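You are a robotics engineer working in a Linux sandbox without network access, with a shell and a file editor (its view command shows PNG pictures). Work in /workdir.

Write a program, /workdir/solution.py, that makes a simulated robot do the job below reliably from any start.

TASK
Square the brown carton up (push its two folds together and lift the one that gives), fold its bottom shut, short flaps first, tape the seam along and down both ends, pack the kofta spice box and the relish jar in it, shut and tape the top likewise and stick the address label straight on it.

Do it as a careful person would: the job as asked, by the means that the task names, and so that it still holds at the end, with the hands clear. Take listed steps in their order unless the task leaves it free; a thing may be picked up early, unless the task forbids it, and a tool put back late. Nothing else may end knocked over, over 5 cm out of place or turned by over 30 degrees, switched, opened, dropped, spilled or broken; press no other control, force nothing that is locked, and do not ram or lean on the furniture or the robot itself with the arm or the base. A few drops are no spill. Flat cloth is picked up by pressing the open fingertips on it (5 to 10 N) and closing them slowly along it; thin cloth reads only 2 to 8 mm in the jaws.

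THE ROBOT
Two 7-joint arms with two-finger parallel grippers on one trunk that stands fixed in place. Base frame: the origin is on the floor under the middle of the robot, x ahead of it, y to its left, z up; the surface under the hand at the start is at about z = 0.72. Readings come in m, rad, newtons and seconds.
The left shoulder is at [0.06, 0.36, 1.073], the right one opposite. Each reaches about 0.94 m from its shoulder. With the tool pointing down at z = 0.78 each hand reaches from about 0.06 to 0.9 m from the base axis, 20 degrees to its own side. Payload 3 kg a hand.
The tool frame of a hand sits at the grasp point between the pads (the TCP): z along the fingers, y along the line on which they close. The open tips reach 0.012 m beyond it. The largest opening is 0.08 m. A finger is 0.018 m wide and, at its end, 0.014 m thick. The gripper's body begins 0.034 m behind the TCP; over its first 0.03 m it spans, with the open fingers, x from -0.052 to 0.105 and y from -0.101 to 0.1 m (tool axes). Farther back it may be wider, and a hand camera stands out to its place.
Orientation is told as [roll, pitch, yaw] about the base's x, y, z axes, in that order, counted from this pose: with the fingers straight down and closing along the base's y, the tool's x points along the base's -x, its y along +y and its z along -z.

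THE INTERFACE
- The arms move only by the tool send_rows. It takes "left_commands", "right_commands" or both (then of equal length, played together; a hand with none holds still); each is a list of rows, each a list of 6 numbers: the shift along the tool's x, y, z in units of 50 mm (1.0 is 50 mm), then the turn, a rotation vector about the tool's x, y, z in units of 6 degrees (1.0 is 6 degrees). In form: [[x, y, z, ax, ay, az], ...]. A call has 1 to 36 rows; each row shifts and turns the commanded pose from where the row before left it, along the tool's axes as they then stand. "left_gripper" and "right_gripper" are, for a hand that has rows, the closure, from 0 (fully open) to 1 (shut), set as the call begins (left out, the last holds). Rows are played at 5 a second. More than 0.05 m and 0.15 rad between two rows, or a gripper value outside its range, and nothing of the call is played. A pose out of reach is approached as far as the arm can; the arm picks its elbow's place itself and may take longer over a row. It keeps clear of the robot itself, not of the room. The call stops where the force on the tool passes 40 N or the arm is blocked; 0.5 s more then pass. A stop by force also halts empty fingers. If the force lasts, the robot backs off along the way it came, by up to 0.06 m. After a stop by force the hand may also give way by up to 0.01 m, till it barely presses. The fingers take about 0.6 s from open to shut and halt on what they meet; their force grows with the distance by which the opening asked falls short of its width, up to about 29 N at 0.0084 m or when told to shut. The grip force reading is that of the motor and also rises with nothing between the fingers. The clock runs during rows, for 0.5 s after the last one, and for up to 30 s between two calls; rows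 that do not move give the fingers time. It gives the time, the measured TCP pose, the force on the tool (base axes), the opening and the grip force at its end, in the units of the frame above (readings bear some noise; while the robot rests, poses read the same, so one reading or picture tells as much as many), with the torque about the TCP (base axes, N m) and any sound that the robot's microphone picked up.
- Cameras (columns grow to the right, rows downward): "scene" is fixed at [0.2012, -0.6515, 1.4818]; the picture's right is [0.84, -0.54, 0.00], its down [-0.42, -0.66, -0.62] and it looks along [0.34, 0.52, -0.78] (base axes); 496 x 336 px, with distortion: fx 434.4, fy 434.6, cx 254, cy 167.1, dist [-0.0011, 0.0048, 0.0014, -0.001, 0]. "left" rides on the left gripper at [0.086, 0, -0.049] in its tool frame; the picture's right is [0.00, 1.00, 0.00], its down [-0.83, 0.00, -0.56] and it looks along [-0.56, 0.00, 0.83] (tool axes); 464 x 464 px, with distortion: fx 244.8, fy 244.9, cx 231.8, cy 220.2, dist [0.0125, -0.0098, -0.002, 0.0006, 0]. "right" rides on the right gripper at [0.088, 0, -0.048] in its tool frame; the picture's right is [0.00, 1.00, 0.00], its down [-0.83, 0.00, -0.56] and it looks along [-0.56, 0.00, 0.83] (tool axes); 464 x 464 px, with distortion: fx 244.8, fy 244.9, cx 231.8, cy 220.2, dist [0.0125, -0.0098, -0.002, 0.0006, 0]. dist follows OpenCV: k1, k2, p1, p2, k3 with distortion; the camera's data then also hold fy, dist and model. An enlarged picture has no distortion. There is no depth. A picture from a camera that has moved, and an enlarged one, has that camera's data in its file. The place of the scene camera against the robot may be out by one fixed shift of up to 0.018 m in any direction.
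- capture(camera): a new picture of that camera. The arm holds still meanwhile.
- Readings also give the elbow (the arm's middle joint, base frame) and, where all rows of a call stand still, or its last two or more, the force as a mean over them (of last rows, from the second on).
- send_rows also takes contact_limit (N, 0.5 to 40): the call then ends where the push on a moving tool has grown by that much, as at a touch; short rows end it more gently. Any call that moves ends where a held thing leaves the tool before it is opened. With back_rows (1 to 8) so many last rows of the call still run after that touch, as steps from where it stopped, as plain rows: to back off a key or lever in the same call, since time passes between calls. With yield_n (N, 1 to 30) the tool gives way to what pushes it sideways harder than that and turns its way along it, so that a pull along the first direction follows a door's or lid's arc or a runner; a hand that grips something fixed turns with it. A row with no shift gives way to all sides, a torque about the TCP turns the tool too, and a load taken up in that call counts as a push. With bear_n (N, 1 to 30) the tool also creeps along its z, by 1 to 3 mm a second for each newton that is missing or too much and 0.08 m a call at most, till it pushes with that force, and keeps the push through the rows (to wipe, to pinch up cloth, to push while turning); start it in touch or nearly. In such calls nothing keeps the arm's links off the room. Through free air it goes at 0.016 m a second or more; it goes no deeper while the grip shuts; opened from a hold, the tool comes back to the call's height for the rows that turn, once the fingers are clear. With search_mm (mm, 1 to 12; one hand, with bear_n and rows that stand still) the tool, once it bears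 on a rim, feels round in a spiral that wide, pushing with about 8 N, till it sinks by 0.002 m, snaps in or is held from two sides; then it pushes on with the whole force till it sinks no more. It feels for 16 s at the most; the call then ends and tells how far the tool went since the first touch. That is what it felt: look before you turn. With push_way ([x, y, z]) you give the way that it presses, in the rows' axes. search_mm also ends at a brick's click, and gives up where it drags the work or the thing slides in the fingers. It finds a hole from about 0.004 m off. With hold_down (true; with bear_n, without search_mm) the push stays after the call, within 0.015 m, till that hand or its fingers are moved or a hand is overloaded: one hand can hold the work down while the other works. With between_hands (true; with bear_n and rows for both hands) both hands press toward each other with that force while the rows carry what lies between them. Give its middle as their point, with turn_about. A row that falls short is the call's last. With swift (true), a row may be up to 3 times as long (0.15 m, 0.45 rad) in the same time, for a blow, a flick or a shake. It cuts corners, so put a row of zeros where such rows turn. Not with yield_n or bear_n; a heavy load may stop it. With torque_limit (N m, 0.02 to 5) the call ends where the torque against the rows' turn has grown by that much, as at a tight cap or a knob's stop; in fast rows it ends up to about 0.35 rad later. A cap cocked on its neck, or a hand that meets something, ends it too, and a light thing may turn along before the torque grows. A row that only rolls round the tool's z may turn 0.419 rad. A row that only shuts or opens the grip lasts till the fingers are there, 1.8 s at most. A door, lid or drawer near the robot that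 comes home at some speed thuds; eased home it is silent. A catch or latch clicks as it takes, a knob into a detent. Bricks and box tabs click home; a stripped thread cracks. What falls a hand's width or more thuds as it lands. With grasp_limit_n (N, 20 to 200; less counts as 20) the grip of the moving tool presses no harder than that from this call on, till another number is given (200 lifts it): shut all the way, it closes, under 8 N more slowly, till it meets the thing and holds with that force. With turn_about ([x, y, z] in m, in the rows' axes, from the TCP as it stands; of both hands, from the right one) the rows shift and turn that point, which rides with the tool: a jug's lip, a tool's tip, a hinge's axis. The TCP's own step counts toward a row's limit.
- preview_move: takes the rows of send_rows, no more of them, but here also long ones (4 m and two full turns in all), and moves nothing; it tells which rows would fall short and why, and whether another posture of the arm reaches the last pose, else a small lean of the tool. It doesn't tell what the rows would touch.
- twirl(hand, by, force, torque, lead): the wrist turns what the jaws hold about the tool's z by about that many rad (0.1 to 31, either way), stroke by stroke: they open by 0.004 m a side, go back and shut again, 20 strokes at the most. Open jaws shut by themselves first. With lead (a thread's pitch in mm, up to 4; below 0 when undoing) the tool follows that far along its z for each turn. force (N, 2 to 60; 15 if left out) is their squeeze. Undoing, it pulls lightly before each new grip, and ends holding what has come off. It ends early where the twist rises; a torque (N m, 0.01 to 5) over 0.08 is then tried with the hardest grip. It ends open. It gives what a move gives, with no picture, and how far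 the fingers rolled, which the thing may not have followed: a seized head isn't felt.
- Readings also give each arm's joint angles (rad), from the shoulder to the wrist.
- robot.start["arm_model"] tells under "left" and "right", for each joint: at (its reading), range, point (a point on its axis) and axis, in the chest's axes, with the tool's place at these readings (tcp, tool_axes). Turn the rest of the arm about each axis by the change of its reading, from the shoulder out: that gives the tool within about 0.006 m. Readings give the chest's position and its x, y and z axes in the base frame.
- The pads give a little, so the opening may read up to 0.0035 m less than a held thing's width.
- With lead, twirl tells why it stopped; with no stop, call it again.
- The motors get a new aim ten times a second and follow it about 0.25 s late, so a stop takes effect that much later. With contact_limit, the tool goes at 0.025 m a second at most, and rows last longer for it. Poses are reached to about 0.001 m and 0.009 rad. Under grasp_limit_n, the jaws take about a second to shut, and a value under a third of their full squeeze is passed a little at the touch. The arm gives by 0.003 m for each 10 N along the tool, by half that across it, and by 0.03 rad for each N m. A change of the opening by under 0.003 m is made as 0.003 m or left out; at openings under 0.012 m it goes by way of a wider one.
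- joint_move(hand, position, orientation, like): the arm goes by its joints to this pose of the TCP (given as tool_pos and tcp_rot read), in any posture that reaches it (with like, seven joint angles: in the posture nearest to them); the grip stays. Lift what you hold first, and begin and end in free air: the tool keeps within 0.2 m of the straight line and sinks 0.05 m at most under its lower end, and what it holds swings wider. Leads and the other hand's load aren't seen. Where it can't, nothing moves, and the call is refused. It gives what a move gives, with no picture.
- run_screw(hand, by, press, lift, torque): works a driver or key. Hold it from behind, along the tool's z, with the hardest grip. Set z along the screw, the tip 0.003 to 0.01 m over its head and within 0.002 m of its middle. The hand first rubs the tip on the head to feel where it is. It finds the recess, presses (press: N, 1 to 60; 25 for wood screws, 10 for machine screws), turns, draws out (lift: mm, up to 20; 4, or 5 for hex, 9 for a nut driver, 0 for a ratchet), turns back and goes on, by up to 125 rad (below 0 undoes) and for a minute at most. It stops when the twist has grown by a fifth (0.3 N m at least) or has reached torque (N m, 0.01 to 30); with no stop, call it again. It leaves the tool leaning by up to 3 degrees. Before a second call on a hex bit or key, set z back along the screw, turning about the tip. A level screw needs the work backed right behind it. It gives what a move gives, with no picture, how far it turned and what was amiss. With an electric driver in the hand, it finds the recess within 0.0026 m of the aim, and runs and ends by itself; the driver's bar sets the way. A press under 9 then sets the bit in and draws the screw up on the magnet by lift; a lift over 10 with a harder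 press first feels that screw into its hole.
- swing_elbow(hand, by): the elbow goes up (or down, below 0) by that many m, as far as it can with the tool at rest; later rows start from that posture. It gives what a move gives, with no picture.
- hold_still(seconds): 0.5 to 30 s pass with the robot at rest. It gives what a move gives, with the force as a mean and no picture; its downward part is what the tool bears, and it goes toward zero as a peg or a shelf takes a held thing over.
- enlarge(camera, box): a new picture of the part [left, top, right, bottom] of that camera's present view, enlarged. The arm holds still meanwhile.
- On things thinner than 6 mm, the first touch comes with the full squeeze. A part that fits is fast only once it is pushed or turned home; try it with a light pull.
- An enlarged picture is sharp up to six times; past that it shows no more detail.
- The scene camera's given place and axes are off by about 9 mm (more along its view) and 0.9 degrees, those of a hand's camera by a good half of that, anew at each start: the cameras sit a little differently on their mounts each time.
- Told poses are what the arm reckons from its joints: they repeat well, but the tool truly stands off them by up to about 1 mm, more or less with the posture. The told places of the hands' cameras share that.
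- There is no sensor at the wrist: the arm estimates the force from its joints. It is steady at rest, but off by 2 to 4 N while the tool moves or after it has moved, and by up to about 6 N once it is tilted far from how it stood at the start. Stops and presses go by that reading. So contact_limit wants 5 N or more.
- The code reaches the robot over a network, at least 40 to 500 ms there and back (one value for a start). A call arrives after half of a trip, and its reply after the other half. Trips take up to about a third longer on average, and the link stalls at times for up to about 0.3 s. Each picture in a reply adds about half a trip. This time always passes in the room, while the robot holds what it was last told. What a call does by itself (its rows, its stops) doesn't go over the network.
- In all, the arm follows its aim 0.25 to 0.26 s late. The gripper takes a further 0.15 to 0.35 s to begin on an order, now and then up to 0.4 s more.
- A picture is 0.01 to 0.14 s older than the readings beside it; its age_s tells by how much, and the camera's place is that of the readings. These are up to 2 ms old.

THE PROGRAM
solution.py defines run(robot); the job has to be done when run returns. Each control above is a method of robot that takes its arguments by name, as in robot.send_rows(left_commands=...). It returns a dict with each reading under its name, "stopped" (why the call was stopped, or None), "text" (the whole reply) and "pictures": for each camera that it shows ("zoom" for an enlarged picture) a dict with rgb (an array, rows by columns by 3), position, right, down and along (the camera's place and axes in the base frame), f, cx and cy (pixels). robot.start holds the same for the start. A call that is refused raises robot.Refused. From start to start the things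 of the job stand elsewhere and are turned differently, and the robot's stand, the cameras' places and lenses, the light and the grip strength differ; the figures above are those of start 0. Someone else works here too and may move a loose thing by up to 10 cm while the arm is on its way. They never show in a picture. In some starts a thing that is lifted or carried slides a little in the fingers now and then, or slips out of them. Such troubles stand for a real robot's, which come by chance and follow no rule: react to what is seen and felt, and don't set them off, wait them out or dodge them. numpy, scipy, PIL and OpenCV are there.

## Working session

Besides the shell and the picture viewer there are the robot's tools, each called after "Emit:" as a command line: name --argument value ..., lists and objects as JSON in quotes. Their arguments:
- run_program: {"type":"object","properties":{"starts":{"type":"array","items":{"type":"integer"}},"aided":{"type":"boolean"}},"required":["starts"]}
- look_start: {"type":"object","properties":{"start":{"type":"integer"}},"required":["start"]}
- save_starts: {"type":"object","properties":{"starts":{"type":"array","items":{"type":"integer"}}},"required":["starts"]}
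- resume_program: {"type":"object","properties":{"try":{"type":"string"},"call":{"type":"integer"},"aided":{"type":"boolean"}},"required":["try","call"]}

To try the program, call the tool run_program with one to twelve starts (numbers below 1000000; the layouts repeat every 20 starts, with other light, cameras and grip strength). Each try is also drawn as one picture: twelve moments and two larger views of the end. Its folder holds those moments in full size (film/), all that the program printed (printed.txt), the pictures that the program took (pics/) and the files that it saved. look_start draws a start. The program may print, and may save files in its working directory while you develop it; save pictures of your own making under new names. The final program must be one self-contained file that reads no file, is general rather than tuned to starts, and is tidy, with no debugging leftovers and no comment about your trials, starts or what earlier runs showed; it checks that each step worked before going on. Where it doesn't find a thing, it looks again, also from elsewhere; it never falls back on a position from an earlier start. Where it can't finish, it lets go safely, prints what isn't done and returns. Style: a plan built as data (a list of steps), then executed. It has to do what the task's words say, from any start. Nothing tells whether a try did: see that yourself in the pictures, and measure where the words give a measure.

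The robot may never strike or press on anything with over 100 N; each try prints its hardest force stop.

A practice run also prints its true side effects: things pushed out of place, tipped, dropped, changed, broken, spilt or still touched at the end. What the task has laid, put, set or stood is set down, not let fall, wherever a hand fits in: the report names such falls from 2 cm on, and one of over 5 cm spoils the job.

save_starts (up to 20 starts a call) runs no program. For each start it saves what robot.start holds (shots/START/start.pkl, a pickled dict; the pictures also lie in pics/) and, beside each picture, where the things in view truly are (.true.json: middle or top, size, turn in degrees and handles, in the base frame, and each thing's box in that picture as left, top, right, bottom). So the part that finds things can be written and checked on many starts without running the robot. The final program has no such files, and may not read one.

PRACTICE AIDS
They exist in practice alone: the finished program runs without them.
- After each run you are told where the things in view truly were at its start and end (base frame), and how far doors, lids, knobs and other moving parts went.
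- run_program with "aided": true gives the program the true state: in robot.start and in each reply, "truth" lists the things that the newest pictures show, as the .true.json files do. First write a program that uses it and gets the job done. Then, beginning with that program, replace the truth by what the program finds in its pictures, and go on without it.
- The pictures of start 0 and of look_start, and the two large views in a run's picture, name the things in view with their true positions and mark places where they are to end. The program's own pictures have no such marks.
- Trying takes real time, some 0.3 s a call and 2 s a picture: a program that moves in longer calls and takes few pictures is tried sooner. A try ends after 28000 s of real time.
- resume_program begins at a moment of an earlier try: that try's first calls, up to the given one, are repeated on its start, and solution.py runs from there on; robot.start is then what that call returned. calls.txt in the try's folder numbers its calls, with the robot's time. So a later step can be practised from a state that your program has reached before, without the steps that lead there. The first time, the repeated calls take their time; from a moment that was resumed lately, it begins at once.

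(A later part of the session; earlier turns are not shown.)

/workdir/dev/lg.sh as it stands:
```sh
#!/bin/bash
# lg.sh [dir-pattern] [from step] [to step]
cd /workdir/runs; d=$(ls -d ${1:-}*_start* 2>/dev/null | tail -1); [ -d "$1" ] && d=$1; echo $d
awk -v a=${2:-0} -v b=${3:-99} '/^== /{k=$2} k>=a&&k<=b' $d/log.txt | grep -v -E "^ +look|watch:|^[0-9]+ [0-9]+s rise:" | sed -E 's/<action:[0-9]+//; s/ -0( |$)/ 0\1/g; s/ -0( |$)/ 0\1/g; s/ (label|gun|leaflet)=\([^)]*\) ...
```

```bash
cd /workdir/dev && for s in 22 23 28; do W=200 ./lg.sh 080_start$s 8 8 | sed 's/order:713<//' | grep -v -E "take:|fit confirm|rise:|set_down"; done
```

```text
080_start22
== 8 tape the bottom (call 120)
121 262s untwist:1054 |L 400 251 1080 F 0 -1 0 w79.8 e-13 |R 450 -521 1078 F 0 0 -1 w80.2 e10 | = 
122 264s take_posture:777 |L 400 250 1080 F 0 -1 1 w79.8 e-0 | =  TEXT time: 263.6 / left_tool_pos: [0.4, 0.2496, 1.0798] / left_tcp_rot: [0.002, 0.0, -0.791] / left_wrist_force: [-0.5, -0.7
123 268s tape_seam:1508 |L 396 -154 1074 F -1 0 2 w79.8 e8 |R 450 -520 1079 F 0 2 -2 w80.2 e10 | = 
   gun in hand -36.0 17.2 -4.6 yaw 13.0 tilt 0
   fit measure_gun_grip:1493<measure_gun_grip:1902 [0.0067 0.0017 0.0965] 0.25
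133 287s tape_seam:1512 |R 644 -259 936 F -1 0 -5 w21.7 e-1 | = 
134 289s hold_seam:1478 |L 426 -206 959 F -1 0 1 w79.8 e16 | = 
135 292s hold_seam:1479 |L 426 -207 912 F 0 0 15 w78.7 e17 | c 460 -94 846 y-150 t90 w88 b 90 90 90 89 t 0 0 1 2 
136 295s tape_seam:1514 |R 650 -68 1107 F 0 1 -6 w21.7 e1 | c 460 -94 846 y-150 t90 w88 t 0 0 1 2 
   gun in hand -34.0 16.9 23.9 yaw -171.0 tilt 91
   fit measure_gun_grip:1493<measure_gun_grip:1902 [ -0.0057   0.0409 -13.4586] 0.19
139 298s roll:1506 |R 646 -71 1007 F -2 1 -3 w21.7 e1 | = 
140 300s roll:1506 |R 628 -82 1008 F 3 2 -6 w22.4 e-0 | = 
141 303s roll:1506 |R 627 -83 1063 F 2 1 -6 w22.4 e1 | c 460 -94 847 y-150 t90 w88 t 0 0 1 2  inhand -33 20 25 t90
142 308s roll:1506 |R 600 -98 1092 F -1 0 -6 w21.7 e1 | c 460 -94 846 y-150 t90 w88 t 0 0 1 2 
143 309s roll:1506 |R 600 -98 1089 F 1 0 10 w21.7 e1 | c 460 -94 846 y-150 t90 w88 t 0 0 2 2 
144 310s tape_seam:1522 |L 425 -205 984 F -2 -1 0 w79.8 e16 | c 459 -92 846 y-150 t90 w88 b 90 90 90 53 t 0 0 3 0 
145 314s tape_seam:1523 |L 367 62 1067 F 0 -1 1 w79.8 e-11 | = 
146 320s roll:1506 |R 499 -158 1060 F 0 1 3 w22.4 e0 | c 459 -93 846 y-150 t90 w87 b 90 90 90 53 t 0 0 2 1 
147 326s roll:1506 |R 330 -257 1046 F 1 0 -2 w22.4 e1 | = 
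148 331s hold_seam:1478 |L 542 -137 959 F 0 0 0 w79.8 e17 | = 
149 334s hold_seam:1479 |L 542 -138 911 F 0 2 14 w79.4 e18 | c 461 -95 846 y-150 t90 w87 t 0 0 0 3 
150 338s roll:1506 |R 281 -285 1021 F 0 1 -5 w21.7 e2 | = 
151 340s roll:1506 |R 290 -280 1020 F -5 -1 -4 w22.0 e2 | =  inhand -36 16 24 t90
152 343s roll:1506 |R 290 -280 970 F -4 0 -4 w22.0 e-0 | = 
153 346s roll:1506 |R 326 -257 1003 F -11 -5 4 w22.8 e0 | = 
154 347s roll:1506 |R 295 -277 991 F -1 1 -6 w21.7 e0 | = 
155 350s roll:1506 |R 295 -277 1099 F 0 1 -6 w21.7 e4 | =  inhand -39 17 22 t88
156 352s tape_seam:1536 |L 542 -137 1024 F 0 -1 0 w79.8 e16 |R 372 -406 1100 F -1 2 -5 w21.7 e-1 | c 460 -94 846 y-150 t90 w88 b 89 89 53 53 t 0 0 1 2 
   gun in hand -38.6 17.0 22.3 yaw 26.0 tilt 88
   fit measure_gun_grip:1493<measure_gun_grip:1902 [ -0.017    0.0453 -19.5407] 0.14
159 357s tape_seam:1538 |R 497 -535 775 F -1 1 -4 w21.7 e-9 | =  inhand -38 17 25 t1
   tape_shows False
!! TROUBLE Trouble("the tape doesn't lie as it should") 45
   cpu 6s  carton=(0.496,-0.164,31)[-1,-2,1] jar=(0.549,0.272,0)[1,-5] box=(0.416,0.182,44)[-2,-2,1] sh 87 fl 55 90 58 50 | c 460 -94 846 y-150 t90 w88 b 89 89 53 53 t 0 0 1 2
== 8 tape the bottom (call 170)
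171 381s tape_seam:1508 |L 394 -156 1074 F -1 1 1 w79.8 e8 |R 451 -517 1081 F 1 0 -2 w79.8 e12 | = 
   gun in hand -35.1 17.2 -3.0 yaw 14.0 tilt 0
   fit measure_gun_grip:1493<measure_gun_grip:1902 [0.0048 0.0003 3.5457] 0.29
181 397s tape_seam:1512 |R 542 -454 855 F 2 0 -3 w0.0 e-13 | =  STOP stopped in row 7 (right hand): the held thing left the tool; the commanded pose is now the inhand -49 -14 94 t0
!! TROUBLE Trouble('stopped in row 7 (right hand): the held thing left the tool; the commanded pose is now the measured one') 744
182 399s let_go:1729 |R 542 -454 855 F 2 0 -2 w56.2 e-13 | = 
187 414s seek:1080 |L 401 251 1083 F -1 -1 1 w79.8 e-3 |R 426 -300 1095 F 0 0 -2 w80.2 e5 | = 
   cpu 6s  carton=(0.496,-0.164,31)[-1,-2,1] jar=(0.549,0.272,0)[1,-5] box=(0.416,0.182,44)[-2,-2,1] sh 87 fl 55 90 56 79 | c 460 -94 846 y-150 t90 w88 b 89 89 53 53 t 0 0 1 2
== 8 tape the bottom (call 189)
190 419s tape_seam:1508 |L 396 -155 1074 F -1 0 1 w79.8 e11 tw0.7 |R 450 -520 1080 F 1 1 -1 w80.2 e20 | = 
   gun in hand -34.2 16.7 -3.1 yaw -8.0 tilt 0
   fit measure_gun_grip:1493<measure_gun_grip:1902 [0.004  0.0002 1.2638] 0.33
200 438s tape_seam:1512 |R 645 -259 937 F -1 0 -5 w22.0 e-3 | = 
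201 441s hold_seam:1478 |L 425 -207 960 F 0 0 1 w79.8 e21 | = 
202 444s hold_seam:1479 |L 426 -208 912 F 0 0 14 w78.7 e22 j7:0.29 | c 460 -94 846 y-150 t90 w88 b 90 90 89 89 t 0 0 1 2 
203 447s tape_seam:1514 |R 649 -70 1110 F -1 0 -4 w22.0 e0 | c 460 -94 846 y-150 t90 w88 b 90 90 89 90 t 0 0 1 2 
   gun in hand -34.9 17.3 -2.3 yaw -160.0 tilt 90
   fit measure_gun_grip:1493<measure_gun_grip:1902 [-0.0081  0.0019  0.0986] 0.23
206 450s roll:1506 |R 647 -72 1009 F 0 0 -5 w22.0 e-1 | = 
207 452s roll:1506 |R 627 -84 1010 F 3 2 -5 w22.4 e-1 | c 460 -94 847 y-149 t90 w88 b 90 90 89 90 t 0 0 1 2  inhand -34 19 -3 t90
208 455s roll:1506 |R 627 -84 1065 F 3 1 -4 w22.4 e-1 | c 459 -95 847 y-149 t90 w87 t 0 0 1 2 heard: rip, rip
209 460s roll:1506 |R 599 -99 1094 F -2 0 -4 w22.0 e-0 | c 460 -94 846 y-149 t90 w87 t 0 0 1 2 
210 461s roll:1506 |R 599 -100 1089 F -1 2 5 w22.0 e-0 | = heard: rip
211 462s tape_seam:1522 |L 425 -206 984 F 0 -1 0 w79.8 e21 | c 460 -94 846 y-149 t90 w87 t 0 0 1 1 
212 466s tape_seam:1523 |L 365 60 1070 F 0 -2 0 w79.8 e-15 | = 
213 472s roll:1506 |R 499 -159 1064 F 0 2 2 w22.0 e-0 | = 
214 478s roll:1506 |R 331 -259 1049 F -1 1 4 w22.0 e2 | = heard: rip, rip, rip, rip, rip
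215 482s hold_seam:1478 |L 540 -138 961 F -1 -1 2 w79.8 e23 | = 
216 485s hold_seam:1479 |L 541 -139 911 F -2 0 13 w79.4 e24 | c 460 -95 846 y-149 t90 w87 t 0 0 0 2 
217 490s roll:1506 |R 282 -288 1022 F -1 0 -4 w22.0 e2 | = heard: rip
218 492s roll:1506 |R 290 -282 1022 F -6 -2 -2 w22.4 e2 | c 461 -95 846 y-149 t90 w87 t 0 0 0 2 heard: rip inhand -36 16 -3 t90
219 495s roll:1506 |R 291 -282 972 F -6 -2 -4 w22.4 e-1 | = heard: rip
220 498s roll:1506 |R 328 -260 1004 F -10 -4 2 w22.8 e-0 | c 462 -94 846 y-149 t90 w87 t 0 0 0 2 heard: snap
221 499s roll:1506 |R 296 -280 993 F 0 0 -4 w22.0 e0 | = 
222 501s tape_seam:1536 |L 541 -138 1025 F -1 -1 1 w79.8 e22 |R 373 -409 993 F -2 1 -4 w22.0 e-6 | c 461 -94 846 y-149 t90 w87 t 0 0 1 1 
   gun in hand -34.8 16.7 -2.3 yaw 29.0 tilt 89
   fit measure_gun_grip:1493<measure_gun_grip:1902 [0.0001 0.0043 2.2668] 0.37
225 506s tape_seam:1538 |R 506 -482 776 F 0 0 -4 w22.0 e-11 | = 
   tape_shows True
   cpu 2s  carton=(0.498,-0.163,31)[-1,-1,0] jar=(0.549,0.272,0)[1,-5] box=(0.416,0.182,44)[-2,-2,1] sh 88 fl 89 91 89 90 | c 461 -94 846 y-149 t90 w87 t 0 0 1 1
080_start23
== 8 tape the bottom (call 118)
119 260s tape_seam:1508 |L 421 -154 1074 F 0 -1 1 w79.6 e11 |R 450 -518 1078 F 0 -1 0 w79.6 e10 | = 
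   gun in hand -33.4 17.9 -4.0 yaw 11.0 tilt 0
   fit measure_gun_grip:1493<measure_gun_grip:1902 [-0.0119  0.0047 -4.0414] 0.10
129 280s tape_seam:1512 |R 659 -285 936 F 1 -1 -3 w21.8 e-4 | = 
130 282s hold_seam:1478 |L 445 -209 958 F -1 -1 0 w79.6 e19 | = 
131 285s hold_seam:1479 |L 445 -211 912 F -1 -1 15 w78.4 e20 | c 496 -104 846 y-155 t90 w87 b 90 90 89 89 t 0 0 2 2 
132 289s tape_seam:1514 |R 687 -99 1108 F 0 -1 -4 w21.8 e0 | c 496 -104 846 y-155 t90 w87 t 0 0 2 2 
   gun in hand -32.9 16.8 -3.8 yaw -155.0 tilt 90
   fit measure_gun_grip:1493<measure_gun_grip:1902 [0.019  0.0032 0.5349] 0.48
135 292s roll:1506 |R 685 -100 1008 F -1 0 -3 w21.8 e-1 | = 
136 294s roll:1506 |R 664 -109 1009 F 6 2 -3 w22.2 e-1 | = 
137 297s roll:1506 |R 664 -109 1064 F 5 1 -4 w22.2 e-1 | c 495 -104 847 y-155 t90 w87 t 0 0 2 2 heard: rip, rip
138 301s roll:1506 |R 634 -122 1093 F 1 -1 -4 w21.8 e-2 | c 496 -104 846 y-155 t90 w87 t 0 0 2 2 
139 303s roll:1506 |R 634 -121 1087 F 0 -1 7 w21.8 e-1 | c 496 -103 846 y-155 t90 w87 t 0 0 2 2 heard: rip
140 304s tape_seam:1522 |L 446 -209 984 F 1 -1 0 w79.6 e19 | = 
141 308s tape_seam:1523 |L 420 63 1067 F -1 -1 0 w79.6 e-10 | = 
142 314s roll:1506 |R 527 -169 1062 F 1 0 6 w21.8 e-1 | c 496 -104 846 y-155 t90 w87 t 0 0 2 2 
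143 320s roll:1506 |R 348 -247 1048 F 1 0 3 w21.8 e2 | = heard: rip, rip, rip, rip, rip
144 324s hold_seam:1478 |L 569 -156 958 F -1 -1 1 w79.6 e28 | = 
145 327s hold_seam:1479 |L 569 -156 911 F -1 0 15 w79.6 e28 | c 497 -105 846 y-155 t90 w87 t 0 0 1 2 
146 331s roll:1506 |R 296 -270 1021 F 0 -1 -3 w21.8 e3 j4:0.30 | = heard: rip
147 333s roll:1506 |R 305 -265 1021 F -7 -3 -1 w22.2 e2 | = heard: rip
148 336s roll:1506 |R 305 -265 971 F -4 -2 -2 w22.2 e-0 | = heard: rip
149 339s roll:1506 |R 345 -248 1003 F -11 -6 4 w22.2 e0 | c 499 -104 846 y-155 t90 w87 t 0 0 1 2 heard: snap
150 341s roll:1506 |R 310 -263 992 F 0 0 -4 w22.2 e1 | = 
151 343s tape_seam:1536 |L 570 -155 1023 F 0 0 1 w79.6 e26 |R 370 -401 992 F 1 0 -3 w22.2 e-5 | c 498 -104 846 y-155 t90 w87 t 0 0 1 2 
   gun in hand -34.7 16.3 -4.5 yaw 22.0 tilt 89
   fit measure_gun_grip:1493<measure_gun_grip:1902 [ 0.0132  0.0044 -0.6878] 0.47
154 350s tape_seam:1538 |R 434 -576 775 F -1 -1 -4 w21.8 e-9 | c 498 -104 846 y-155 t90 w87 t 0 0 1 1 
   tape_shows True
   cpu 2s  carton=(0.526,-0.175,25)[-1,1,0] jar=(0.487,0.180,0)[2,-2] box=(0.330,0.097,94)[-2,1,0] sh 87 fl 86 90 89 90 | c 498 -104 846 y-155 t90 w87 t 0 0 1 1
080_start28
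== 8 tape the bottom (call 102)
103 243s untwist:1054 |L 400 251 1080 F -1 -1 -1 w79.8 e-12 |R 450 -520 1079 F 0 0 0 w79.4 e7 | = 
104 245s take_posture:777 |L 400 250 1080 F 0 -1 0 w79.8 e-0 | =  TEXT time: 245.0 / left_tool_pos: [0.3997, 0.25, 1.0798] / left_tcp_rot: [-0.005, 0.0, -0.787] / left_wrist_force: [-0.1, -1
105 249s tape_seam:1508 |L 375 -167 1072 F -1 0 0 w79.8 e9 |R 450 -520 1079 F 0 -1 0 w79.4 e7 | = 
!! TROUBLE Trouble('the gun is not where it was') 1093
   cpu 5s  carton=(0.478,-0.176,30)[1,1,-0] jar=(0.530,0.297,0)[0,1] box=(0.389,0.165,113)[-1,-0,0] sh 88 fl 55 88 55 82 | c 442 -109 846 y-150 t90 w88 b 88 89 42 52 t 0 0 1 2
== 8 tape the bottom (call 113)
114 270s tape_seam:1508 |L 376 -165 1071 F -2 0 0 w79.8 e9 |R 450 -520 1081 F 0 0 1 w79.4 e8 | = 
   gun in hand -31.2 16.9 -2.8 yaw 4.0 tilt 0
   fit measure_gun_grip:1493<measure_gun_grip:1902 [-0.0095  0.0051 -0.4648] 0.49
124 292s tape_seam:1512 |R 625 -273 937 F -1 -3 -2 w22.0 e2 | = 
125 295s hold_seam:1478 |L 405 -217 956 F -1 -1 -1 w79.8 e17 | = 
126 298s hold_seam:1479 |L 406 -218 911 F 0 -1 17 w79.0 e19 | c 442 -108 846 y-150 t90 w88 t 0 0 1 2 
127 301s tape_seam:1514 |R 633 -83 1109 F -2 -3 -2 w22.0 e5 | c 442 -108 846 y-150 t90 w88 t 0 0 2 2 
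   gun in hand -31.4 17.8 -3.3 yaw -145.0 tilt 90
   fit measure_gun_grip:1493<measure_gun_grip:1902 [ 0.0125  0.0004 -0.4758] 0.47
130 305s roll:1506 |R 630 -85 1009 F -1 -2 -2 w22.0 e4 | = 
131 307s roll:1506 |R 612 -96 1010 F 6 2 -1 w22.0 e3 | c 442 -108 847 y-150 t90 w88 t 0 0 2 2 
132 310s roll:1506 |R 611 -97 1064 F 5 1 -4 w22.0 e3 | c 441 -109 847 y-150 t90 w88 t 0 0 2 2 heard: rip, rip
133 315s roll:1506 |R 582 -112 1094 F 0 -2 -3 w22.0 e3 | c 442 -108 846 y-150 t90 w87 t 0 0 2 2 
134 316s roll:1506 |R 582 -112 1086 F 0 -2 4 w22.0 e3 | = heard: rip
135 318s tape_seam:1522 |L 406 -217 982 F 0 -1 -2 w79.8 e17 | c 441 -107 846 y-150 t90 w87 t 0 0 2 2 
136 322s tape_seam:1523 |L 350 50 1066 F 0 -2 -1 w79.8 e-13 | = 
137 328s roll:1506 |R 480 -170 1062 F 0 -1 8 w22.0 e2 | c 441 -108 846 y-150 t90 w87 t 0 0 2 2 
138 334s roll:1506 |R 310 -266 1048 F 0 -1 7 w22.0 e1 | = heard: rip, rip, rip, rip
139 339s hold_seam:1478 |L 523 -150 958 F -2 -1 -1 w79.8 e19 | = 
140 342s hold_seam:1479 |L 524 -151 911 F -1 0 13 w79.8 e20 | c 442 -108 846 y-150 t90 w87 t 0 0 1 2 
141 346s roll:1506 |R 262 -294 1021 F -1 -3 0 w22.0 e2 j4:0.29 | c 442 -109 846 y-150 t90 w87 t 0 0 1 2 heard: rip
142 348s roll:1506 |R 270 -289 1022 F -9 -7 0 w22.0 e2 | c 443 -109 846 y-150 t90 w87 t 0 0 1 2 heard: rip
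143 352s roll:1506 |R 270 -288 972 F -7 -7 1 w22.0 e0 | = heard: rip
144 355s roll:1506 |R 307 -267 1003 F -11 -9 4 w22.0 e1 | c 444 -108 846 y-149 t90 w87 t 0 0 1 2 heard: snap
145 356s roll:1506 |R 275 -286 992 F 2 -3 -2 w22.0 e1 | = 
146 358s tape_seam:1536 |L 522 -150 1022 F -1 -1 -1 w79.8 e18 |R 350 -417 993 F -2 -2 -2 w22.0 e-3 | c 441 -108 846 y-150 t90 w87 t 0 0 1 2 
   gun in hand -31.2 17.0 -2.5 yaw 28.0 tilt 89
   fit measure_gun_grip:1493<measure_gun_grip:1902 [ 0.0182 -0.0027  7.9005] 0.29
149 364s tape_seam:1538 |R 455 -548 776 F 0 1 -3 w22.0 e-6 | c 441 -108 846 y-150 t90 w87 t 0 0 1 1 
   tape_shows True
   cpu 2s  carton=(0.478,-0.176,30)[1,-0,0] jar=(0.530,0.297,0)[0,1] box=(0.389,0.165,113)[-1,-0,0] sh 87 fl 86 91 94 90 | c 441 -108 846 y-150 t90 w87 t 0 0 1 1
```

```bash
cd /workdir/dev && for s in 22 23 28; do W=200 ./lg.sh 080_start$s 17 17 | sed 's/order:713<//' | grep -v -E "take:|fit confirm|rise:|set_down" | head -42; done
```

```text
080_start22
== 17 tape the top (call 371)
372 864s tape_seam:1508 |L 388 -158 998 F 1 0 1 w80.2 e6 |R 450 -519 1082 F -1 2 0 w79.8 e-6 | = 
   gun in hand -34.0 17.8 -2.1 yaw -7.0 tilt 0
   fit measure_gun_grip:1493<measure_gun_grip:1902 [0.0035 0.0016 1.861 ] 0.34
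382 884s tape_seam:1512 |R 634 -265 936 F -2 0 -5 w22.0 e30 | = 
383 886s hold_seam:1478 |L 420 -210 884 F 0 0 2 w80.2 e11 | c 447 -101 772 y29 t90 w88 t 88 88 42 48 
384 889s hold_seam:1479 |L 420 -213 838 F -2 3 18 w78.7 e12 | c 447 -101 772 y29 t90 w88 t 90 90 90 89 
385 893s tape_seam:1514 |R 641 -76 1033 F -2 2 -5 w22.0 e30 tw0.7 | = 
   gun in hand -34.8 17.3 -1.7 yaw -147.0 tilt 90
   fit measure_gun_grip:1493<measure_gun_grip:1902 [ 0.0069  0.0155 -9.2489] 0.14
388 896s roll:1506 |R 639 -78 933 F -1 1 -5 w22.0 e31 | = 
389 898s roll:1506 |R 619 -89 934 F 5 4 -4 w22.4 e32 | = heard: rip
390 901s roll:1506 |R 619 -89 989 F 2 4 -5 w22.4 e30 tw0.7 | = heard: rip, snap, rip, rip
391 906s roll:1506 |R 591 -105 1018 F -2 1 -4 w22.0 e28 tw0.8 | = 
392 908s roll:1506 |R 591 -104 1015 F -1 0 13 w22.0 e28 tw0.7 | c 447 -101 772 y29 t90 w88 t 90 90 90 90 heard: rip
393 909s tape_seam:1522 |L 419 -210 909 F -1 0 2 w80.2 e11 | = 
394 913s tape_seam:1523 |L 361 58 992 F 2 -1 1 w80.2 e-6 | = 
395 919s roll:1506 |R 490 -163 987 F -1 2 2 w22.4 e25 tw0.8 | = 
396 925s roll:1506 |R 320 -260 973 F 0 1 1 w22.4 e8 tw0.8 | = heard: rip, rip, rip, rip, rip
397 929s hold_seam:1478 |L 536 -142 885 F 0 -1 1 w80.2 e16 | = 
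398 932s hold_seam:1479 |L 536 -143 837 F -5 4 17 w80.2 e17 | = 
399 936s roll:1506 |R 271 -288 947 F -1 1 -3 w22.0 e8 tw0.8 | = heard: rip
400 938s roll:1506 |R 279 -282 947 F -6 -2 -3 w22.4 e9 tw0.8 | c 448 -101 772 y29 t90 w88 t 90 90 90 90 heard: rip
401 942s roll:1506 |R 279 -283 898 F -6 -2 -4 w22.4 e17 | = heard: rip, snap, rip
402 944s roll:1506 |R 317 -261 930 F -11 -5 5 w22.8 e14 tw0.7 | c 449 -100 772 y29 t90 w88 t 90 90 90 90 heard: snap
403 946s roll:1506 |R 285 -280 919 F 0 2 -5 w22.4 e13 tw0.7 | = 
404 948s tape_seam:1536 |L 535 -142 950 F -1 -1 1 w80.2 e15 |R 359 -411 919 F 0 3 -3 w22.4 e18 | = 
   gun in hand -35.2 16.2 -1.9 yaw 30.0 tilt 90
   fit measure_gun_grip:1493<measure_gun_grip:1902 [ 0.0098 -0.0008 11.0425] 0.33
407 952s tape_seam:1538 |R 508 -482 776 F 0 2 -5 w22.0 e10 | = 
   tape_shows True
   cpu 2s  carton=(0.488,-0.168,29)[-1,-1,0] jar=(0.547,0.297,0)[37,507] box=(0.416,0.184,43)[182,276,-76] sh 93 fl 89 90 87 90 | c 449 -100 772 y29 t90 w88 t 90 90 90 90
080_start23
== 17 tape the top (call 288)
289 666s tape_seam:1508 |L 420 -151 998 F 0 1 0 w79.6 e4 |R 451 -519 1081 F 0 0 1 w80.0 e-4 | = 
   gun in hand -32.7 17.5 -1.7 yaw 12.0 tilt 0
   fit measure_gun_grip:1493<measure_gun_grip:1902 [-0.0098  0.0051 -2.9443] 0.18
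299 685s tape_seam:1512 |R 664 -281 936 F 1 0 -4 w21.8 e16 | = 
300 688s hold_seam:1478 |L 445 -206 884 F -1 -1 0 w79.6 e8 | = 
301 691s hold_seam:1479 |L 446 -208 837 F -2 0 16 w78.4 e8 | c 494 -102 772 y24 t90 w88 t 90 90 90 90 
302 693s tape_seam:1514 |R 690 -92 1033 F 0 -1 -3 w21.8 e18 | = 
   gun in hand -32.0 17.2 -2.1 yaw -153.0 tilt 90
   fit measure_gun_grip:1493<measure_gun_grip:1902 [0.0169 0.0056 0.247 ] 0.37
305 696s roll:1506 |R 687 -96 933 F 2 0 -3 w21.8 e19 | = 
306 698s roll:1506 |R 667 -104 934 F 5 2 -3 w22.2 e18 | = heard: rip
307 702s roll:1506 |R 666 -104 988 F 5 2 -4 w22.6 e17 | = heard: rip, snap, rip, rip
308 706s roll:1506 |R 636 -117 1018 F 1 0 -4 w21.8 e16 | = 
309 707s roll:1506 |R 637 -117 1013 F 1 -1 8 w21.8 e16 | = heard: rip
310 708s tape_seam:1522 |L 445 -205 907 F -1 0 -2 w79.6 e7 | c 494 -101 772 y24 t90 w88 t 90 90 90 90 
311 712s tape_seam:1523 |L 417 66 992 F -1 0 0 w79.6 e-2 | = 
312 718s roll:1506 |R 530 -166 987 F 1 0 5 w22.2 e12 | = 
313 724s roll:1506 |R 352 -246 973 F 0 0 4 w22.2 e4 | = heard: rip, rip, rip, rip, rip
314 729s hold_seam:1478 |L 568 -151 884 F -2 0 0 w79.6 e17 | = 
315 732s hold_seam:1479 |L 568 -151 837 F -5 6 15 w79.2 e18 | c 494 -102 772 y24 t90 w88 t 90 90 90 90 
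316 736s roll:1506 |R 300 -269 947 F 1 -1 -4 w21.8 e3 | c 495 -102 772 y24 t90 w88 t 90 90 90 90 heard: rip
317 738s roll:1506 |R 309 -265 947 F -6 -4 -3 w22.2 e4 | c 496 -102 772 y24 t90 w88 t 90 90 90 90 heard: rip
318 741s roll:1506 |R 309 -265 897 F -5 -2 -2 w22.2 e6 | = heard: rip, snap, rip
319 744s roll:1506 |R 349 -247 929 F -11 -7 4 w22.2 e6 | c 497 -101 772 y24 t90 w88 t 90 90 90 90 heard: snap
320 745s roll:1506 |R 315 -263 918 F 0 -1 -4 w22.2 e5 | = 
321 747s tape_seam:1536 |L 568 -151 949 F -2 0 0 w79.6 e16 |R 376 -400 918 F 0 -1 -3 w22.2 e5 | = 
   gun in hand -33.4 16.9 -1.1 yaw 25.0 tilt 90
   fit measure_gun_grip:1493<measure_gun_grip:1902 [-0.0015  0.0053 -1.6749] 0.21
324 753s tape_seam:1538 |R 436 -574 777 F 1 1 -4 w21.8 e2 | = 
   tape_shows True
   cpu 2s  carton=(0.529,-0.170,24)[-2,1,-0] jar=(0.482,0.183,0)[-66,399] box=(0.355,0.007,94)[162,149,-20] sh 92 fl 87 89 88 90 | c 497 -101 772 y24 t90 w88 t 90 90 90 90
080_start28
== 17 tape the top (call 280)
281 701s tape_seam:1508 |L 362 -159 999 F -1 0 -2 w80.2 e4 |R 449 -520 1080 F 0 0 -2 w80.2 e-12 | = 
   gun in hand -33.0 17.3 -3.2 yaw 5.0 tilt 0
   fit measure_gun_grip:1493<measure_gun_grip:1902 [-0.0096  0.0041 -0.3678] 0.29
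291 722s tape_seam:1512 |R 610 -270 936 F 0 -3 -2 w22.0 e30 | = 
292 725s hold_seam:1478 |L 391 -213 884 F -1 -1 -2 w80.2 e7 | c 426 -104 772 y29 t90 w88 t 88 88 40 49 
293 728s hold_seam:1479 |L 391 -215 837 F -1 -1 14 w79.4 e8 | c 426 -104 772 y29 t90 w88 t 90 90 90 88 
294 731s tape_seam:1514 |R 621 -80 1033 F -1 -3 -2 w22.0 e30 tw0.8 | c 426 -104 772 y29 t90 w88 t 90 90 90 89 
   gun in hand -32.6 16.9 -2.6 yaw -144.0 tilt 90
   fit measure_gun_grip:1493<measure_gun_grip:1902 [ 0.0001  0.0011 -0.388 ] 0.18
297 734s roll:1506 |R 618 -82 934 F 0 -2 -1 w22.0 e32 | = 
298 737s roll:1506 |R 599 -93 934 F 7 2 0 w22.0 e31 tw0.7 | c 425 -105 772 y29 t90 w88 t 90 90 90 89 heard: rip
299 740s roll:1506 |R 598 -93 990 F 5 0 -4 w22.0 e29 tw0.7 | = heard: snap, rip, rip
300 745s roll:1506 |R 570 -108 1018 F 0 -2 -2 w22.0 e28 tw0.8 | = 
301 746s roll:1506 |R 570 -108 1012 F 0 -2 10 w22.0 e28 tw0.8 | c 425 -105 772 y29 t90 w88 t 90 90 90 90 heard: rip
302 748s tape_seam:1522 |L 390 -212 909 F -2 0 -2 w80.2 e7 | c 425 -105 772 y28 t90 w88 t 90 90 90 90 
303 752s tape_seam:1523 |L 340 57 993 F -1 -3 -1 w80.2 e-4 | = 
304 758s roll:1506 |R 467 -165 988 F 1 -1 9 w22.0 e23 tw0.9 | = 
305 764s roll:1506 |R 296 -258 974 F 2 -2 8 w22.0 e6 tw0.9 | = heard: rip, rip, rip, rip, rip
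306 769s hold_seam:1478 |L 509 -148 885 F -1 -2 0 w80.2 e11 | = 
307 772s hold_seam:1479 |L 509 -148 836 F -5 4 13 w80.2 e11 | = 
308 776s roll:1506 |R 268 -276 967 F 4 2 -3 w22.0 e3 j4:0.29 tw0.8 | = heard: rip STOP stopped in row 13 (right hand): the force on the tool passed its limit at 52 N (the readin
!! TROUBLE Trouble('stopped in row 13 (right hand): the force on the tool passed its limit at 52 N (the readings are from after the stop); the commanded pose is now the measured one') 744
310 781s let_go:1726 |R 455 -548 980 F -1 0 -4 w22.0 e-13 tw0.9 | c 426 -105 772 y28 t90 w88 t 90 90 90 90 heard: snap
314 789s let_go:1729 |R 454 -549 746 F 0 -1 0 w55.9 e18 | = 
320 808s seek:1080 |L 400 249 1088 F -1 -2 0 w80.2 e5 |R 425 -299 1094 F 0 -1 0 w79.8 e-41 tw1.0 | = 
   cpu 5s  carton=(0.464,-0.172,28)[0,-1,0] jar=(0.530,0.294,0)[44,508] box=(0.391,0.165,113)[307,-62,-6] sh 91 fl 49 46 84 83 | c 426 -105 772 y28 t90 w88 t 90 90 90 90
== 17 tape the top (call 322)
323 812s untwist:1054 |L 400 249 1088 F -1 -2 1 w80.2 e5 |R 450 -519 1079 F 0 1 0 w79.8 e-19 | = 
324 814s take_posture:777 |R 450 -520 1080 F 1 1 0 w79.8 e-0 | =  TEXT time: 814.1 / left_tool_pos: [0.4002, 0.2491, 1.0877] / left_tcp_rot: [0.002, -0.001, -0.792] / left_wrist_force: [0.1,
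325 818s tape_seam:1508 |L 361 -161 1006 F -1 -1 0 w80.2 e7 |R 450 -520 1080 F 0 0 0 w79.8 e-0 | = 
   gun in hand -31.7 17.0 -2.9 yaw 6.0 tilt 0
   fit measure_gun_grip:1493<measure_gun_grip:1902 [-0.0122  0.0052 -1.5695] 0.48
335 839s tape_seam:1512 |R 610 -273 937 F 0 -3 -1 w22.0 e10 | =  inhand -31 18 -3 t90
336 842s hold_seam:1478 |L 389 -214 892 F 0 0 2 w80.2 e13 | = 
337 845s hold_seam:1479 |L 389 -214 837 F -1 -1 1 w80.2 e14 | = 
338 848s tape_seam:1514 |R 622 -83 1035 F 0 -2 -2 w22.0 e12 | c 426 -105 773 y28 t90 w88 t 90 90 90 90 
   gun in hand -30.8 17.9 -3.0 yaw -156.0 tilt 90
   fit measure_gun_grip:1493<measure_gun_grip:1902 [-0.0121  0.0026 -2.6283] 0.20
341 852s roll:1506 |R 619 -84 935 F 1 -2 -1 w22.0 e13 | = 
342 854s roll:1506 |R 599 -96 936 F 5 0 -1 w22.0 e12 | c 419 -109 773 y29 t90 w88 t 90 90 90 90 heard: rip
```

```bash
cd /workdir/dev && for s in 22 23; do W=330 ./lg.sh 080_start$s 18 18 | sed 's/order:713<//; s/out of reach, approached as far as the arm can//'; done;  W=330 ./lg.sh 080_start28 15 15 | sed 's/order:713<//; s/out of reach, approached as far as the arm can//'; head -c 1500 ../runs/080_start28/calls.txt; cat kin.py
```

```text
080_start22
== 18 stick the label on (call 415)
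416 968s stick_label:1629 |L 512 142 989 F -2 -1 3 w35.7 e-2 |R 454 -520 1080 F 1 3 -1 w0.0 e-6 | = 
418 974s stick_label:1632 |L 530 134 802 F -1 -1 3 w35.7 e51 j5:0.09 tw-2.1 | = 
419 976s stick_label:1633 |L 568 120 803 F -2 -1 3 w35.7 e52 j5:0.14 tw-2.1 | = 
420 978s stick_label:1634 |L 566 120 809 F -5 1 20 w4.6 e52 j5:0.12 tw-2.1 | =  *label 612 101 803 y-111 t0
421 982s stick_label:1635 |L 520 139 922 F 0 -1 2 w0.4 e37 tw-1.7 | =  *label 552 125 883 y-111 t51
423 984s rise:769 |L 520 139 999 F -1 -2 2 w0.4 e27 tw-1.4 | =  *label 550 126 958 y-111 t53
424 989s stick_label:1650 |L 438 -159 931 F 0 -1 2 w0.4 e-28 tw-0.8 | =  *label 472 -140 896 y-60 t43
426 993s stick_label:1652 |L 423 -168 851 F -1 -1 1 w0.4 e-25 | c 448 -100 772 y29 t90 w88 t 90 90 90 90  *label 466 -144 839 y-60 t4
427 998s stick_label:1655 |R 494 -131 850 F 0 2 1 w0.0 e17 | = 
428 1000s stick_label:1656 |R 494 -131 840 F -4 1 18 w0.0 e18 | = 
429 1002s stick_label:1657 |L 423 -168 851 F -1 -2 1 w8.7 e-25 | = 
430 1004s stick_label:1658 |L 382 -191 873 F 0 -1 -1 w8.7 e-25 | =  *label 463 -146 830 y-60 t10
431 1005s stick_label:1659 |L 368 -165 891 F 0 -3 0 w8.7 e-22 tw-0.7 | = left hand : row 1 (row 1: the arm would meet the other arm; short by 0.005 m and 0.0 rad)
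!! TROUBLE Trouble('left hand : row 1 (row 1: the arm would meet the other arm; short by 0.005 m and 0.0 rad)') 744
432 1006s rise:769 |L 368 -165 891 F 0 -2 0 w8.7 e-22 tw-0.7 | = left hand : row 1 (row 1: the arm would meet the other arm; short by 0.046 m and 0.0 rad)
433 1008s rise:769 |R 496 -130 1028 F 0 1 -2 w0.0 e6 tw0.8 | =  *label 462 -146 825 y-60 t1
434 1009s rise:769 |L 368 -166 891 F 0 -2 1 w8.7 e-22 tw-0.7 | = left hand : row 1 (row 1: the arm would meet the other arm; short by 0.026 m and 0.0 rad)
   cpu 0s  carton=(0.488,-0.168,29)[0,-2,0] jar=(0.547,0.297,0)[37,507] box=(0.416,0.184,43)[182,276,-76] sh 93 fl 89 90 87 90 | c 448 -100 772 y29 t90 w88 t 90 90 90 90
436 1010s rise:769 |L 368 -166 891 F 0 -2 1 w8.7 e-22 tw-0.7 | = left hand : row 1 (row 1: the arm would meet the other arm; short by 0.046 m and 0.0 rad)
080_start23
== 18 stick the label on (call 332)
333 767s stick_label:1629 |L 483 129 991 F -1 1 0 w36.7 e-4 |R 455 -517 1080 F 0 0 0 w0.0 e-2 | = 
335 771s stick_label:1632 |L 501 129 804 F -2 -1 -2 w36.7 e17 | = 
336 772s stick_label:1633 |L 541 130 804 F -1 -1 -1 w36.7 e18 | = 
337 774s stick_label:1634 |L 538 130 808 F -9 2 9 w3.9 e18 | =  *label 596 130 799 y-90 t0
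338 779s stick_label:1635 |L 492 129 924 F -1 -2 -2 w0.4 e3 | =  *label 533 129 879 y-90 t51
340 780s rise:769 |L 492 129 1002 F -1 -1 -2 w0.4 e-5 | =  *label 534 129 957 y-90 t49
341 785s stick_label:1650 |L 469 -157 930 F -3 -3 -1 w0.4 e27 tw0.7 | =  *label 513 -138 892 y-67 t43
343 789s stick_label:1652 |L 454 -164 851 F -2 -1 2 w0.4 e31 tw0.7 | c 495 -102 772 y24 t90 w88 t 90 90 90 90  *label 506 -141 836 y-66 t0
344 794s stick_label:1655 |R 538 -134 846 F 1 -1 0 w0.0 e12 | = 
345 796s stick_label:1656 |R 538 -134 840 F -8 -2 25 w0.0 e13 | = 
346 798s stick_label:1657 |L 453 -164 850 F -3 -2 -2 w8.6 e31 tw0.7 | = 
347 801s stick_label:1658 |L 410 -182 872 F -3 -2 -1 w8.6 e32 tw0.8 | =  *label 503 -143 826 y-66 t0
348 802s stick_label:1659 |L 371 -90 933 F -2 -2 -2 w8.6 e22 tw1.0 | = 
349 805s stick_label:1660 |L 396 250 1082 F -1 0 -1 w8.6 e-7 | = 
350 806s stick_label:1661 |R 538 -133 895 F 0 -1 0 w0.0 e10 | = 
351 811s stick_label:1663 |R 545 -126 843 F 0 0 0 w0.0 e17 | = 
352 813s stick_label:1664 |R 545 -126 840 F -7 -5 22 w0.0 e18 | = 
353 816s stick_label:1665 |R 450 -168 840 F 6 2 14 w0.0 e12 | c 399 -146 772 y26 t90 w88 t 90 90 90 90  *label 409 -186 826 y-64 t0
354 817s stick_label:1666 |R 446 -169 895 F 0 0 -1 w0.0 e8 | c 398 -146 772 y27 t90 w88 t 90 90 90 90 
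355 820s stick_label:1663 |R 544 -126 843 F 0 -1 1 w37.8 e18 | = 
356 822s stick_label:1664 |R 544 -126 831 F 0 0 -1 w37.8 e19 | = 
357 825s stick_label:1665 |R 445 -170 833 F 0 1 0 w37.8 e13 | c 313 -194 772 y31 t90 w88 t 90 90 90 90  *label 326 -233 826 y-59 t0
358 826s stick_label:1666 |R 446 -170 894 F 0 -1 -1 w37.8 e8 | = 
359 827s rise:769 |R 447 -169 939 F 1 -1 0 w37.8 e4 | = 
!! TROUBLE Trouble("the carton doesn't stand as expected") 45
   cpu 11s  carton=(0.529,-0.170,24)[194,11,-7] jar=(0.482,0.183,0)[-66,399] box=(0.355,0.007,94)[162,149,-20] sh 92 fl 87 89 88 90 | c 313 -194 772 y31 t90 w88 t 90 90 90 90
080_start28
== 15 raise the top's long flaps (call 246)
247 610s raise_long_flaps:1589 |L 392 -24 866 F 0 -1 0 w0.0 e6 |R 547 -316 869 F 1 -1 1 w0.0 e-17 tw-0.9 | = 
248 615s raise_long_flaps:1590 |L 422 -81 895 F -1 1 0 w0.0 e7 |R 515 -256 898 F 2 -4 2 w0.0 e1 | c 432 -104 772 y28 t90 w88 t 65 62 -11 -7 left hand : row 12 (row 12: the arm would meet the other arm; short by 0.004 m and 0.0 rad)
!! TROUBLE Trouble('left hand : row 12 (row 12: the arm would meet the other arm; short by 0.004 m and 0.0 rad)') 744
249 617s rise:769 |L 422 -81 1030 F -1 -1 -1 w0.0 e3 | c 432 -104 772 y28 t90 w88 t 65 62 -31 -7 
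250 618s rise:769 |R 514 -255 1029 F 0 -1 -1 w0.0 e-2 | c 431 -101 772 y27 t90 w88 t 65 62 -31 -25 
   cpu 4s  carton=(0.469,-0.168,27)[0,-0,0] jar=(0.530,0.294,0)[39,504] box=(0.391,0.165,113)[306,-57,-4] sh 92 fl -26 60 -32 70 | c 431 -101 772 y27 t90 w88 t 65 62 -31 -25
== 15 raise the top's long flaps (call 254)
255 630s raise_long_flaps:1589 |L 403 -41 887 F -1 -1 1 w0.0 e6 |R 534 -295 887 F 1 -1 2 w0.0 e1 | = 
256 635s raise_long_flaps:1590 |L 431 -93 898 F -5 8 2 w0.0 e8 |R 507 -243 898 F 5 -13 2 w0.0 e2 | c 431 -101 772 y28 t90 w88 t 65 62 3 3 
257 636s raise_long_flaps:1591 |L 407 -46 882 F -1 -1 0 w0.0 e6 |R 531 -289 880 F 0 0 1 w0.0 e6 | c 431 -101 772 y28 t90 w88 t 65 62 -16 -16 
258 638s rise:769 |L 406 -47 943 F -1 -1 -1 w0.0 e3 |R 532 -289 942 F 0 -3 0 w0.0 e-1 | = 
   cpu 5s  carton=(0.469,-0.168,28)[-0,-1,-0] jar=(0.530,0.294,0)[40,505] box=(0.391,0.165,113)[306,-57,-5] sh 91 fl -15 60 -16 66 | c 431 -101 772 y28 t90 w88 t 65 62 -16 -16
1 2.5 s send_rows
2 2.9 s capture
3 3.5 s capture
4 7.0 s send_rows
5 7.4 s capture
6 11.9 s send_rows
7 12.2 s capture
8 16.8 s send_rows
9 17.1 s capture
10 21.5 s send_rows
11 25.4 s send_rows
12 25.7 s capture
13 30.3 s send_rows
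14 30.7 s capture
15 35.2 s send_rows
16 35.6 s capture
17 39.9 s send_rows
18 43.1 s capture
19 48.5 s send_rows
20 48.8 s capture
21 51.8 s send_rows
22 52.1 s capture
23 54.2 s send_rows
24 56.1 s send_rows
25 58.4 s send_rows
26 60.9 s send_rows
27 63.6 s send_rows
28 64.0 s capture
29 65.0 s capture
30 66.4 s send_rows
31 71.7 s send_rows
32 72.1 s capture
33 72.8 s capture
34 75.7 s send_rows
35 78.5 s send_rows
36 86.7 s send_rows
37 88.4 s send_rows
38 90.3 s send_rows
39 92.6 s send_rows
40 97.3 s send_rows
41 100.6 s send_rows
42 102.0 s send_rows
43 103.0 s send_rows
44 105.7 s send_rows
45 106.1 s capture
46 106.7 s capture
47 107.8 s capture
48 112.8 s send_rows
49 114.5 s send_rows
50 116.8 s send_rows
51 121.4 s send_rows
52 123.9 s send_rows
53 125.0 s send_rows
54 126.7 s send_rows
55 129.0 s send_rows
56 130.4 s send_rows
57 133.1 s send_rows
58 133.5 s capture
59 134.2 s capture
60 136.9 s capture
61 139.7 s send_rows
62 141.2 s joint_move
63 144.5 s send_rows
64 151.6 s send_rows
65 153.3 s send_rows
66 154.8 s send_rows
67 156.0 s send_rows
68 160.2 s send_rows
69 160.6 s capture
70 161.2 s capture
71 164.2 s capture
72 166.9 s send_rows
73 168.6 s send_rows
74 170.9 s send_rows
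75 172.4 s send_rows
76 176.6 s send_rows
77 17from base import *
import pickle
_s=pickle.load(open('/workdir/shots/1/start.pkl','rb'))
class Arm:
    def __init__(s,h,start=_s):
        m=start['arm_model'][h]; s.at=V(*m['at']); s.lo,s.hi=np.array(m['range']).T
        s.P=np.array(m['point']); s.A=np.array([unit(a) for a in m['axis']]); s.t=V(*m['tcp']); s.R=np.array(m['tool_axes'])
        s.C=V(*start['chest position']); s.q0=V(*start[h+'_joint angles'])
        s.R=s.R.T if np.abs(s.R.T-rpy_to_R(start[h+'_tcp_rot'])).sum()<np.abs(s.R-rpy_to_R(start[h+'_tcp_rot'])).sum() else s.R
    def fk(s,q):
        R=np.eye(3); t=s.C.copy(); pts=[]; ax=[]
        Rs=Rot.from_rotvec(s.A*(q-s.at)[:,None]).as_matrix()
        for i in range(7):
            pts.append(R@s.P[i]+t); ax.append(R@s.A[i])
            t=t+R@(s.P[i]-Rs[i]@s.P[i]); R=R@Rs[i]
        return R@s.t+t,R@s.R,np.array(pts),np.array(ax)
    def ik(s,q,p,R,n=30,null=0.05):
        q=q.copy()
        for it in range(n):
            pc,Rc,pts,ax=s.fk(q)
            e=np.r_[p-pc,0.3*Rot.from_matrix(R@Rc.T).as_rotvec()]
            J=np.vstack([np.cross(ax,pc-pts).T,0.3*ax.T])
            m=np.minimum(q-s.lo,s.hi-q); w=np.clip(m/0.3,0.02,1)
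            Jw=J*w; dq=w*(Jw.T@np.linalg.solve(Jw@Jw.T+1e-4*np.eye(6),e))
            if it<n-6:
                g=1/np.maximum(q-s.lo,0.05)**2-1/np.maximum(s.hi-q,0.05)**2
                v=np.linalg.svd(J)[2][-1]; dq+=v*np.clip(null*(v@g),-0.02,0.02)
            dq*=min(1,0.2/max(np.abs(dq).max(),1e-9))
            q=np.clip(q+dq,s.lo,s.hi)
        pc,Rc,pts,ax=s.fk(q)
        return q,np.linalg.norm(p-pc),np.degrees(np.linalg.norm(Rot.from_matrix(R@Rc.T).as_rotvec()))
    def follow(s,q,way,step=0.04,turn=8,show=False,n=10):
        p,R=s.fk(q)[:2]; worst=(9,None); err=0
        for k,(p1,R1) in enumerate(way):
            rv=Rot.from_matrix(R.T@R1).as_rotvec(); m=max(1,int(np.ceil(max(np.linalg.norm(p1-p)/step,np.degrees(np.linalg.norm(rv))/turn))))
            for i in range(1,m+1):
                q,e1,e2=s.ik(q,p+(p1-p)*i/m,R@Rot.from_rotvec(rv*i/m).as_matrix(),n)
                mg=np.minimum(q-s.lo,s.hi-q); err=max(err,e1+e2*0.002)
                if mg.min()<worst[0]: worst=(round(mg.min(),2),int(mg.argmin())+1,k)
            p,R=p1,R1
            if show: pts=s.fk(q)[2]; print(k,q.round(2),'err',round(e1,4),round(e2,1),'elbow',pts[3].round(2),'wrist',pts[4].round(2))
        return q,worst,round(err,4)
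if __name__=='__main__':
    L,Rr=Arm('left'),Arm('right')
    print(L.fk(V(-0.583, 1.08, 1.372, 1.625, -0.024, 1.218, -0.62))[:3]); print(Rr.fk(V(-0.372, 0.49, 0.105, 1.552, 0.552, 1.946, -1.534))[:3])
    c=V(0.554,-0.316,0.7985); a=-Y; Rc=np.column_stack([a,np.cross(Z,a),Z]); dn=(-0.012,0.04); U=(-1,1); al=43
    for arm,sd in ((L,-1),(Rr,1)):
        print(arm.follow(arm.q0,[squeeze_pose(c+Z*z,Rc,sd,dn,U,al,-0.02) for z in (0.12,0.1,0.05,0)]+[squeeze_pose(V(0.55,-0.2,0.89),rot(a,-t)@Rc,sd,dn,U,al,0) for t in (0,30,60,90)],show=True))
```

```bash
cd /workdir/dev && cat v5.py; ls ../runs/080_start22/*r.pkl | tr '\n' ' ' | sed 's#../runs/080_start22/##g'
```

```text
from lib import *
def loadv(path):
    d=pickle.load(open(path,'rb')); p=dict(d['p']); p['rgb']=cv2.imdecode(p['rgb'],-1)
    v=View(p,d['mount'],d['grey']); v.free=np.unpackbits(d['free'])[:v.free.size].reshape(v.free.shape)>0; v.d=d; return v
if __name__=='__main__':
    ims=[]
    for a in sys.argv[3:]:
        v=loadv(glob.glob(f'/workdir/runs/{sys.argv[1]}*/v{a}*.pkl')[0]); im=draw(v,[],sc=float(sys.argv[2])); cv2.putText(im,a,(5,20),0,.6,(255,255,0)); ims.append(im)
    save(ims,min(len(ims),int(3/float(sys.argv[2]))))
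v003r.pkl v005r.pkl v007r.pkl v009r.pkl v038r.pkl v044r.pkl v049r.pkl v062r.pkl v077r.pkl v088r.pkl v101r.pkl v119r.pkl v125r.pkl v127r.pkl v131r.pkl v138r.pkl v158r.pkl v166r.pkl v169r.pkl v173r.pkl v175r.pkl v179r.pkl v186r.pkl v188r.pkl v192r.pkl v194r.pkl v198r.pkl v205r.pkl v224r.pkl v232r.pkl v248r.pkl v259r.pkl v263r.pkl v265r.pkl v272r.pkl v281r.pkl v287r.pkl v289r.pkl v298r.pkl v301r.pkl v307r.pkl v309r.pkl v315r.pkl v324r.pkl v334r.pkl v344r.pkl v352r.pkl v370r.pkl v374r.pkl v376r.pkl v380r.pkl v387r.pkl v406r.pkl v414r.pkl 
```

```bash
cd /workdir/dev && python v5.py 080_start22 0.75 127 131 138 158 179 205 224 387
```

```text
(no output)
```

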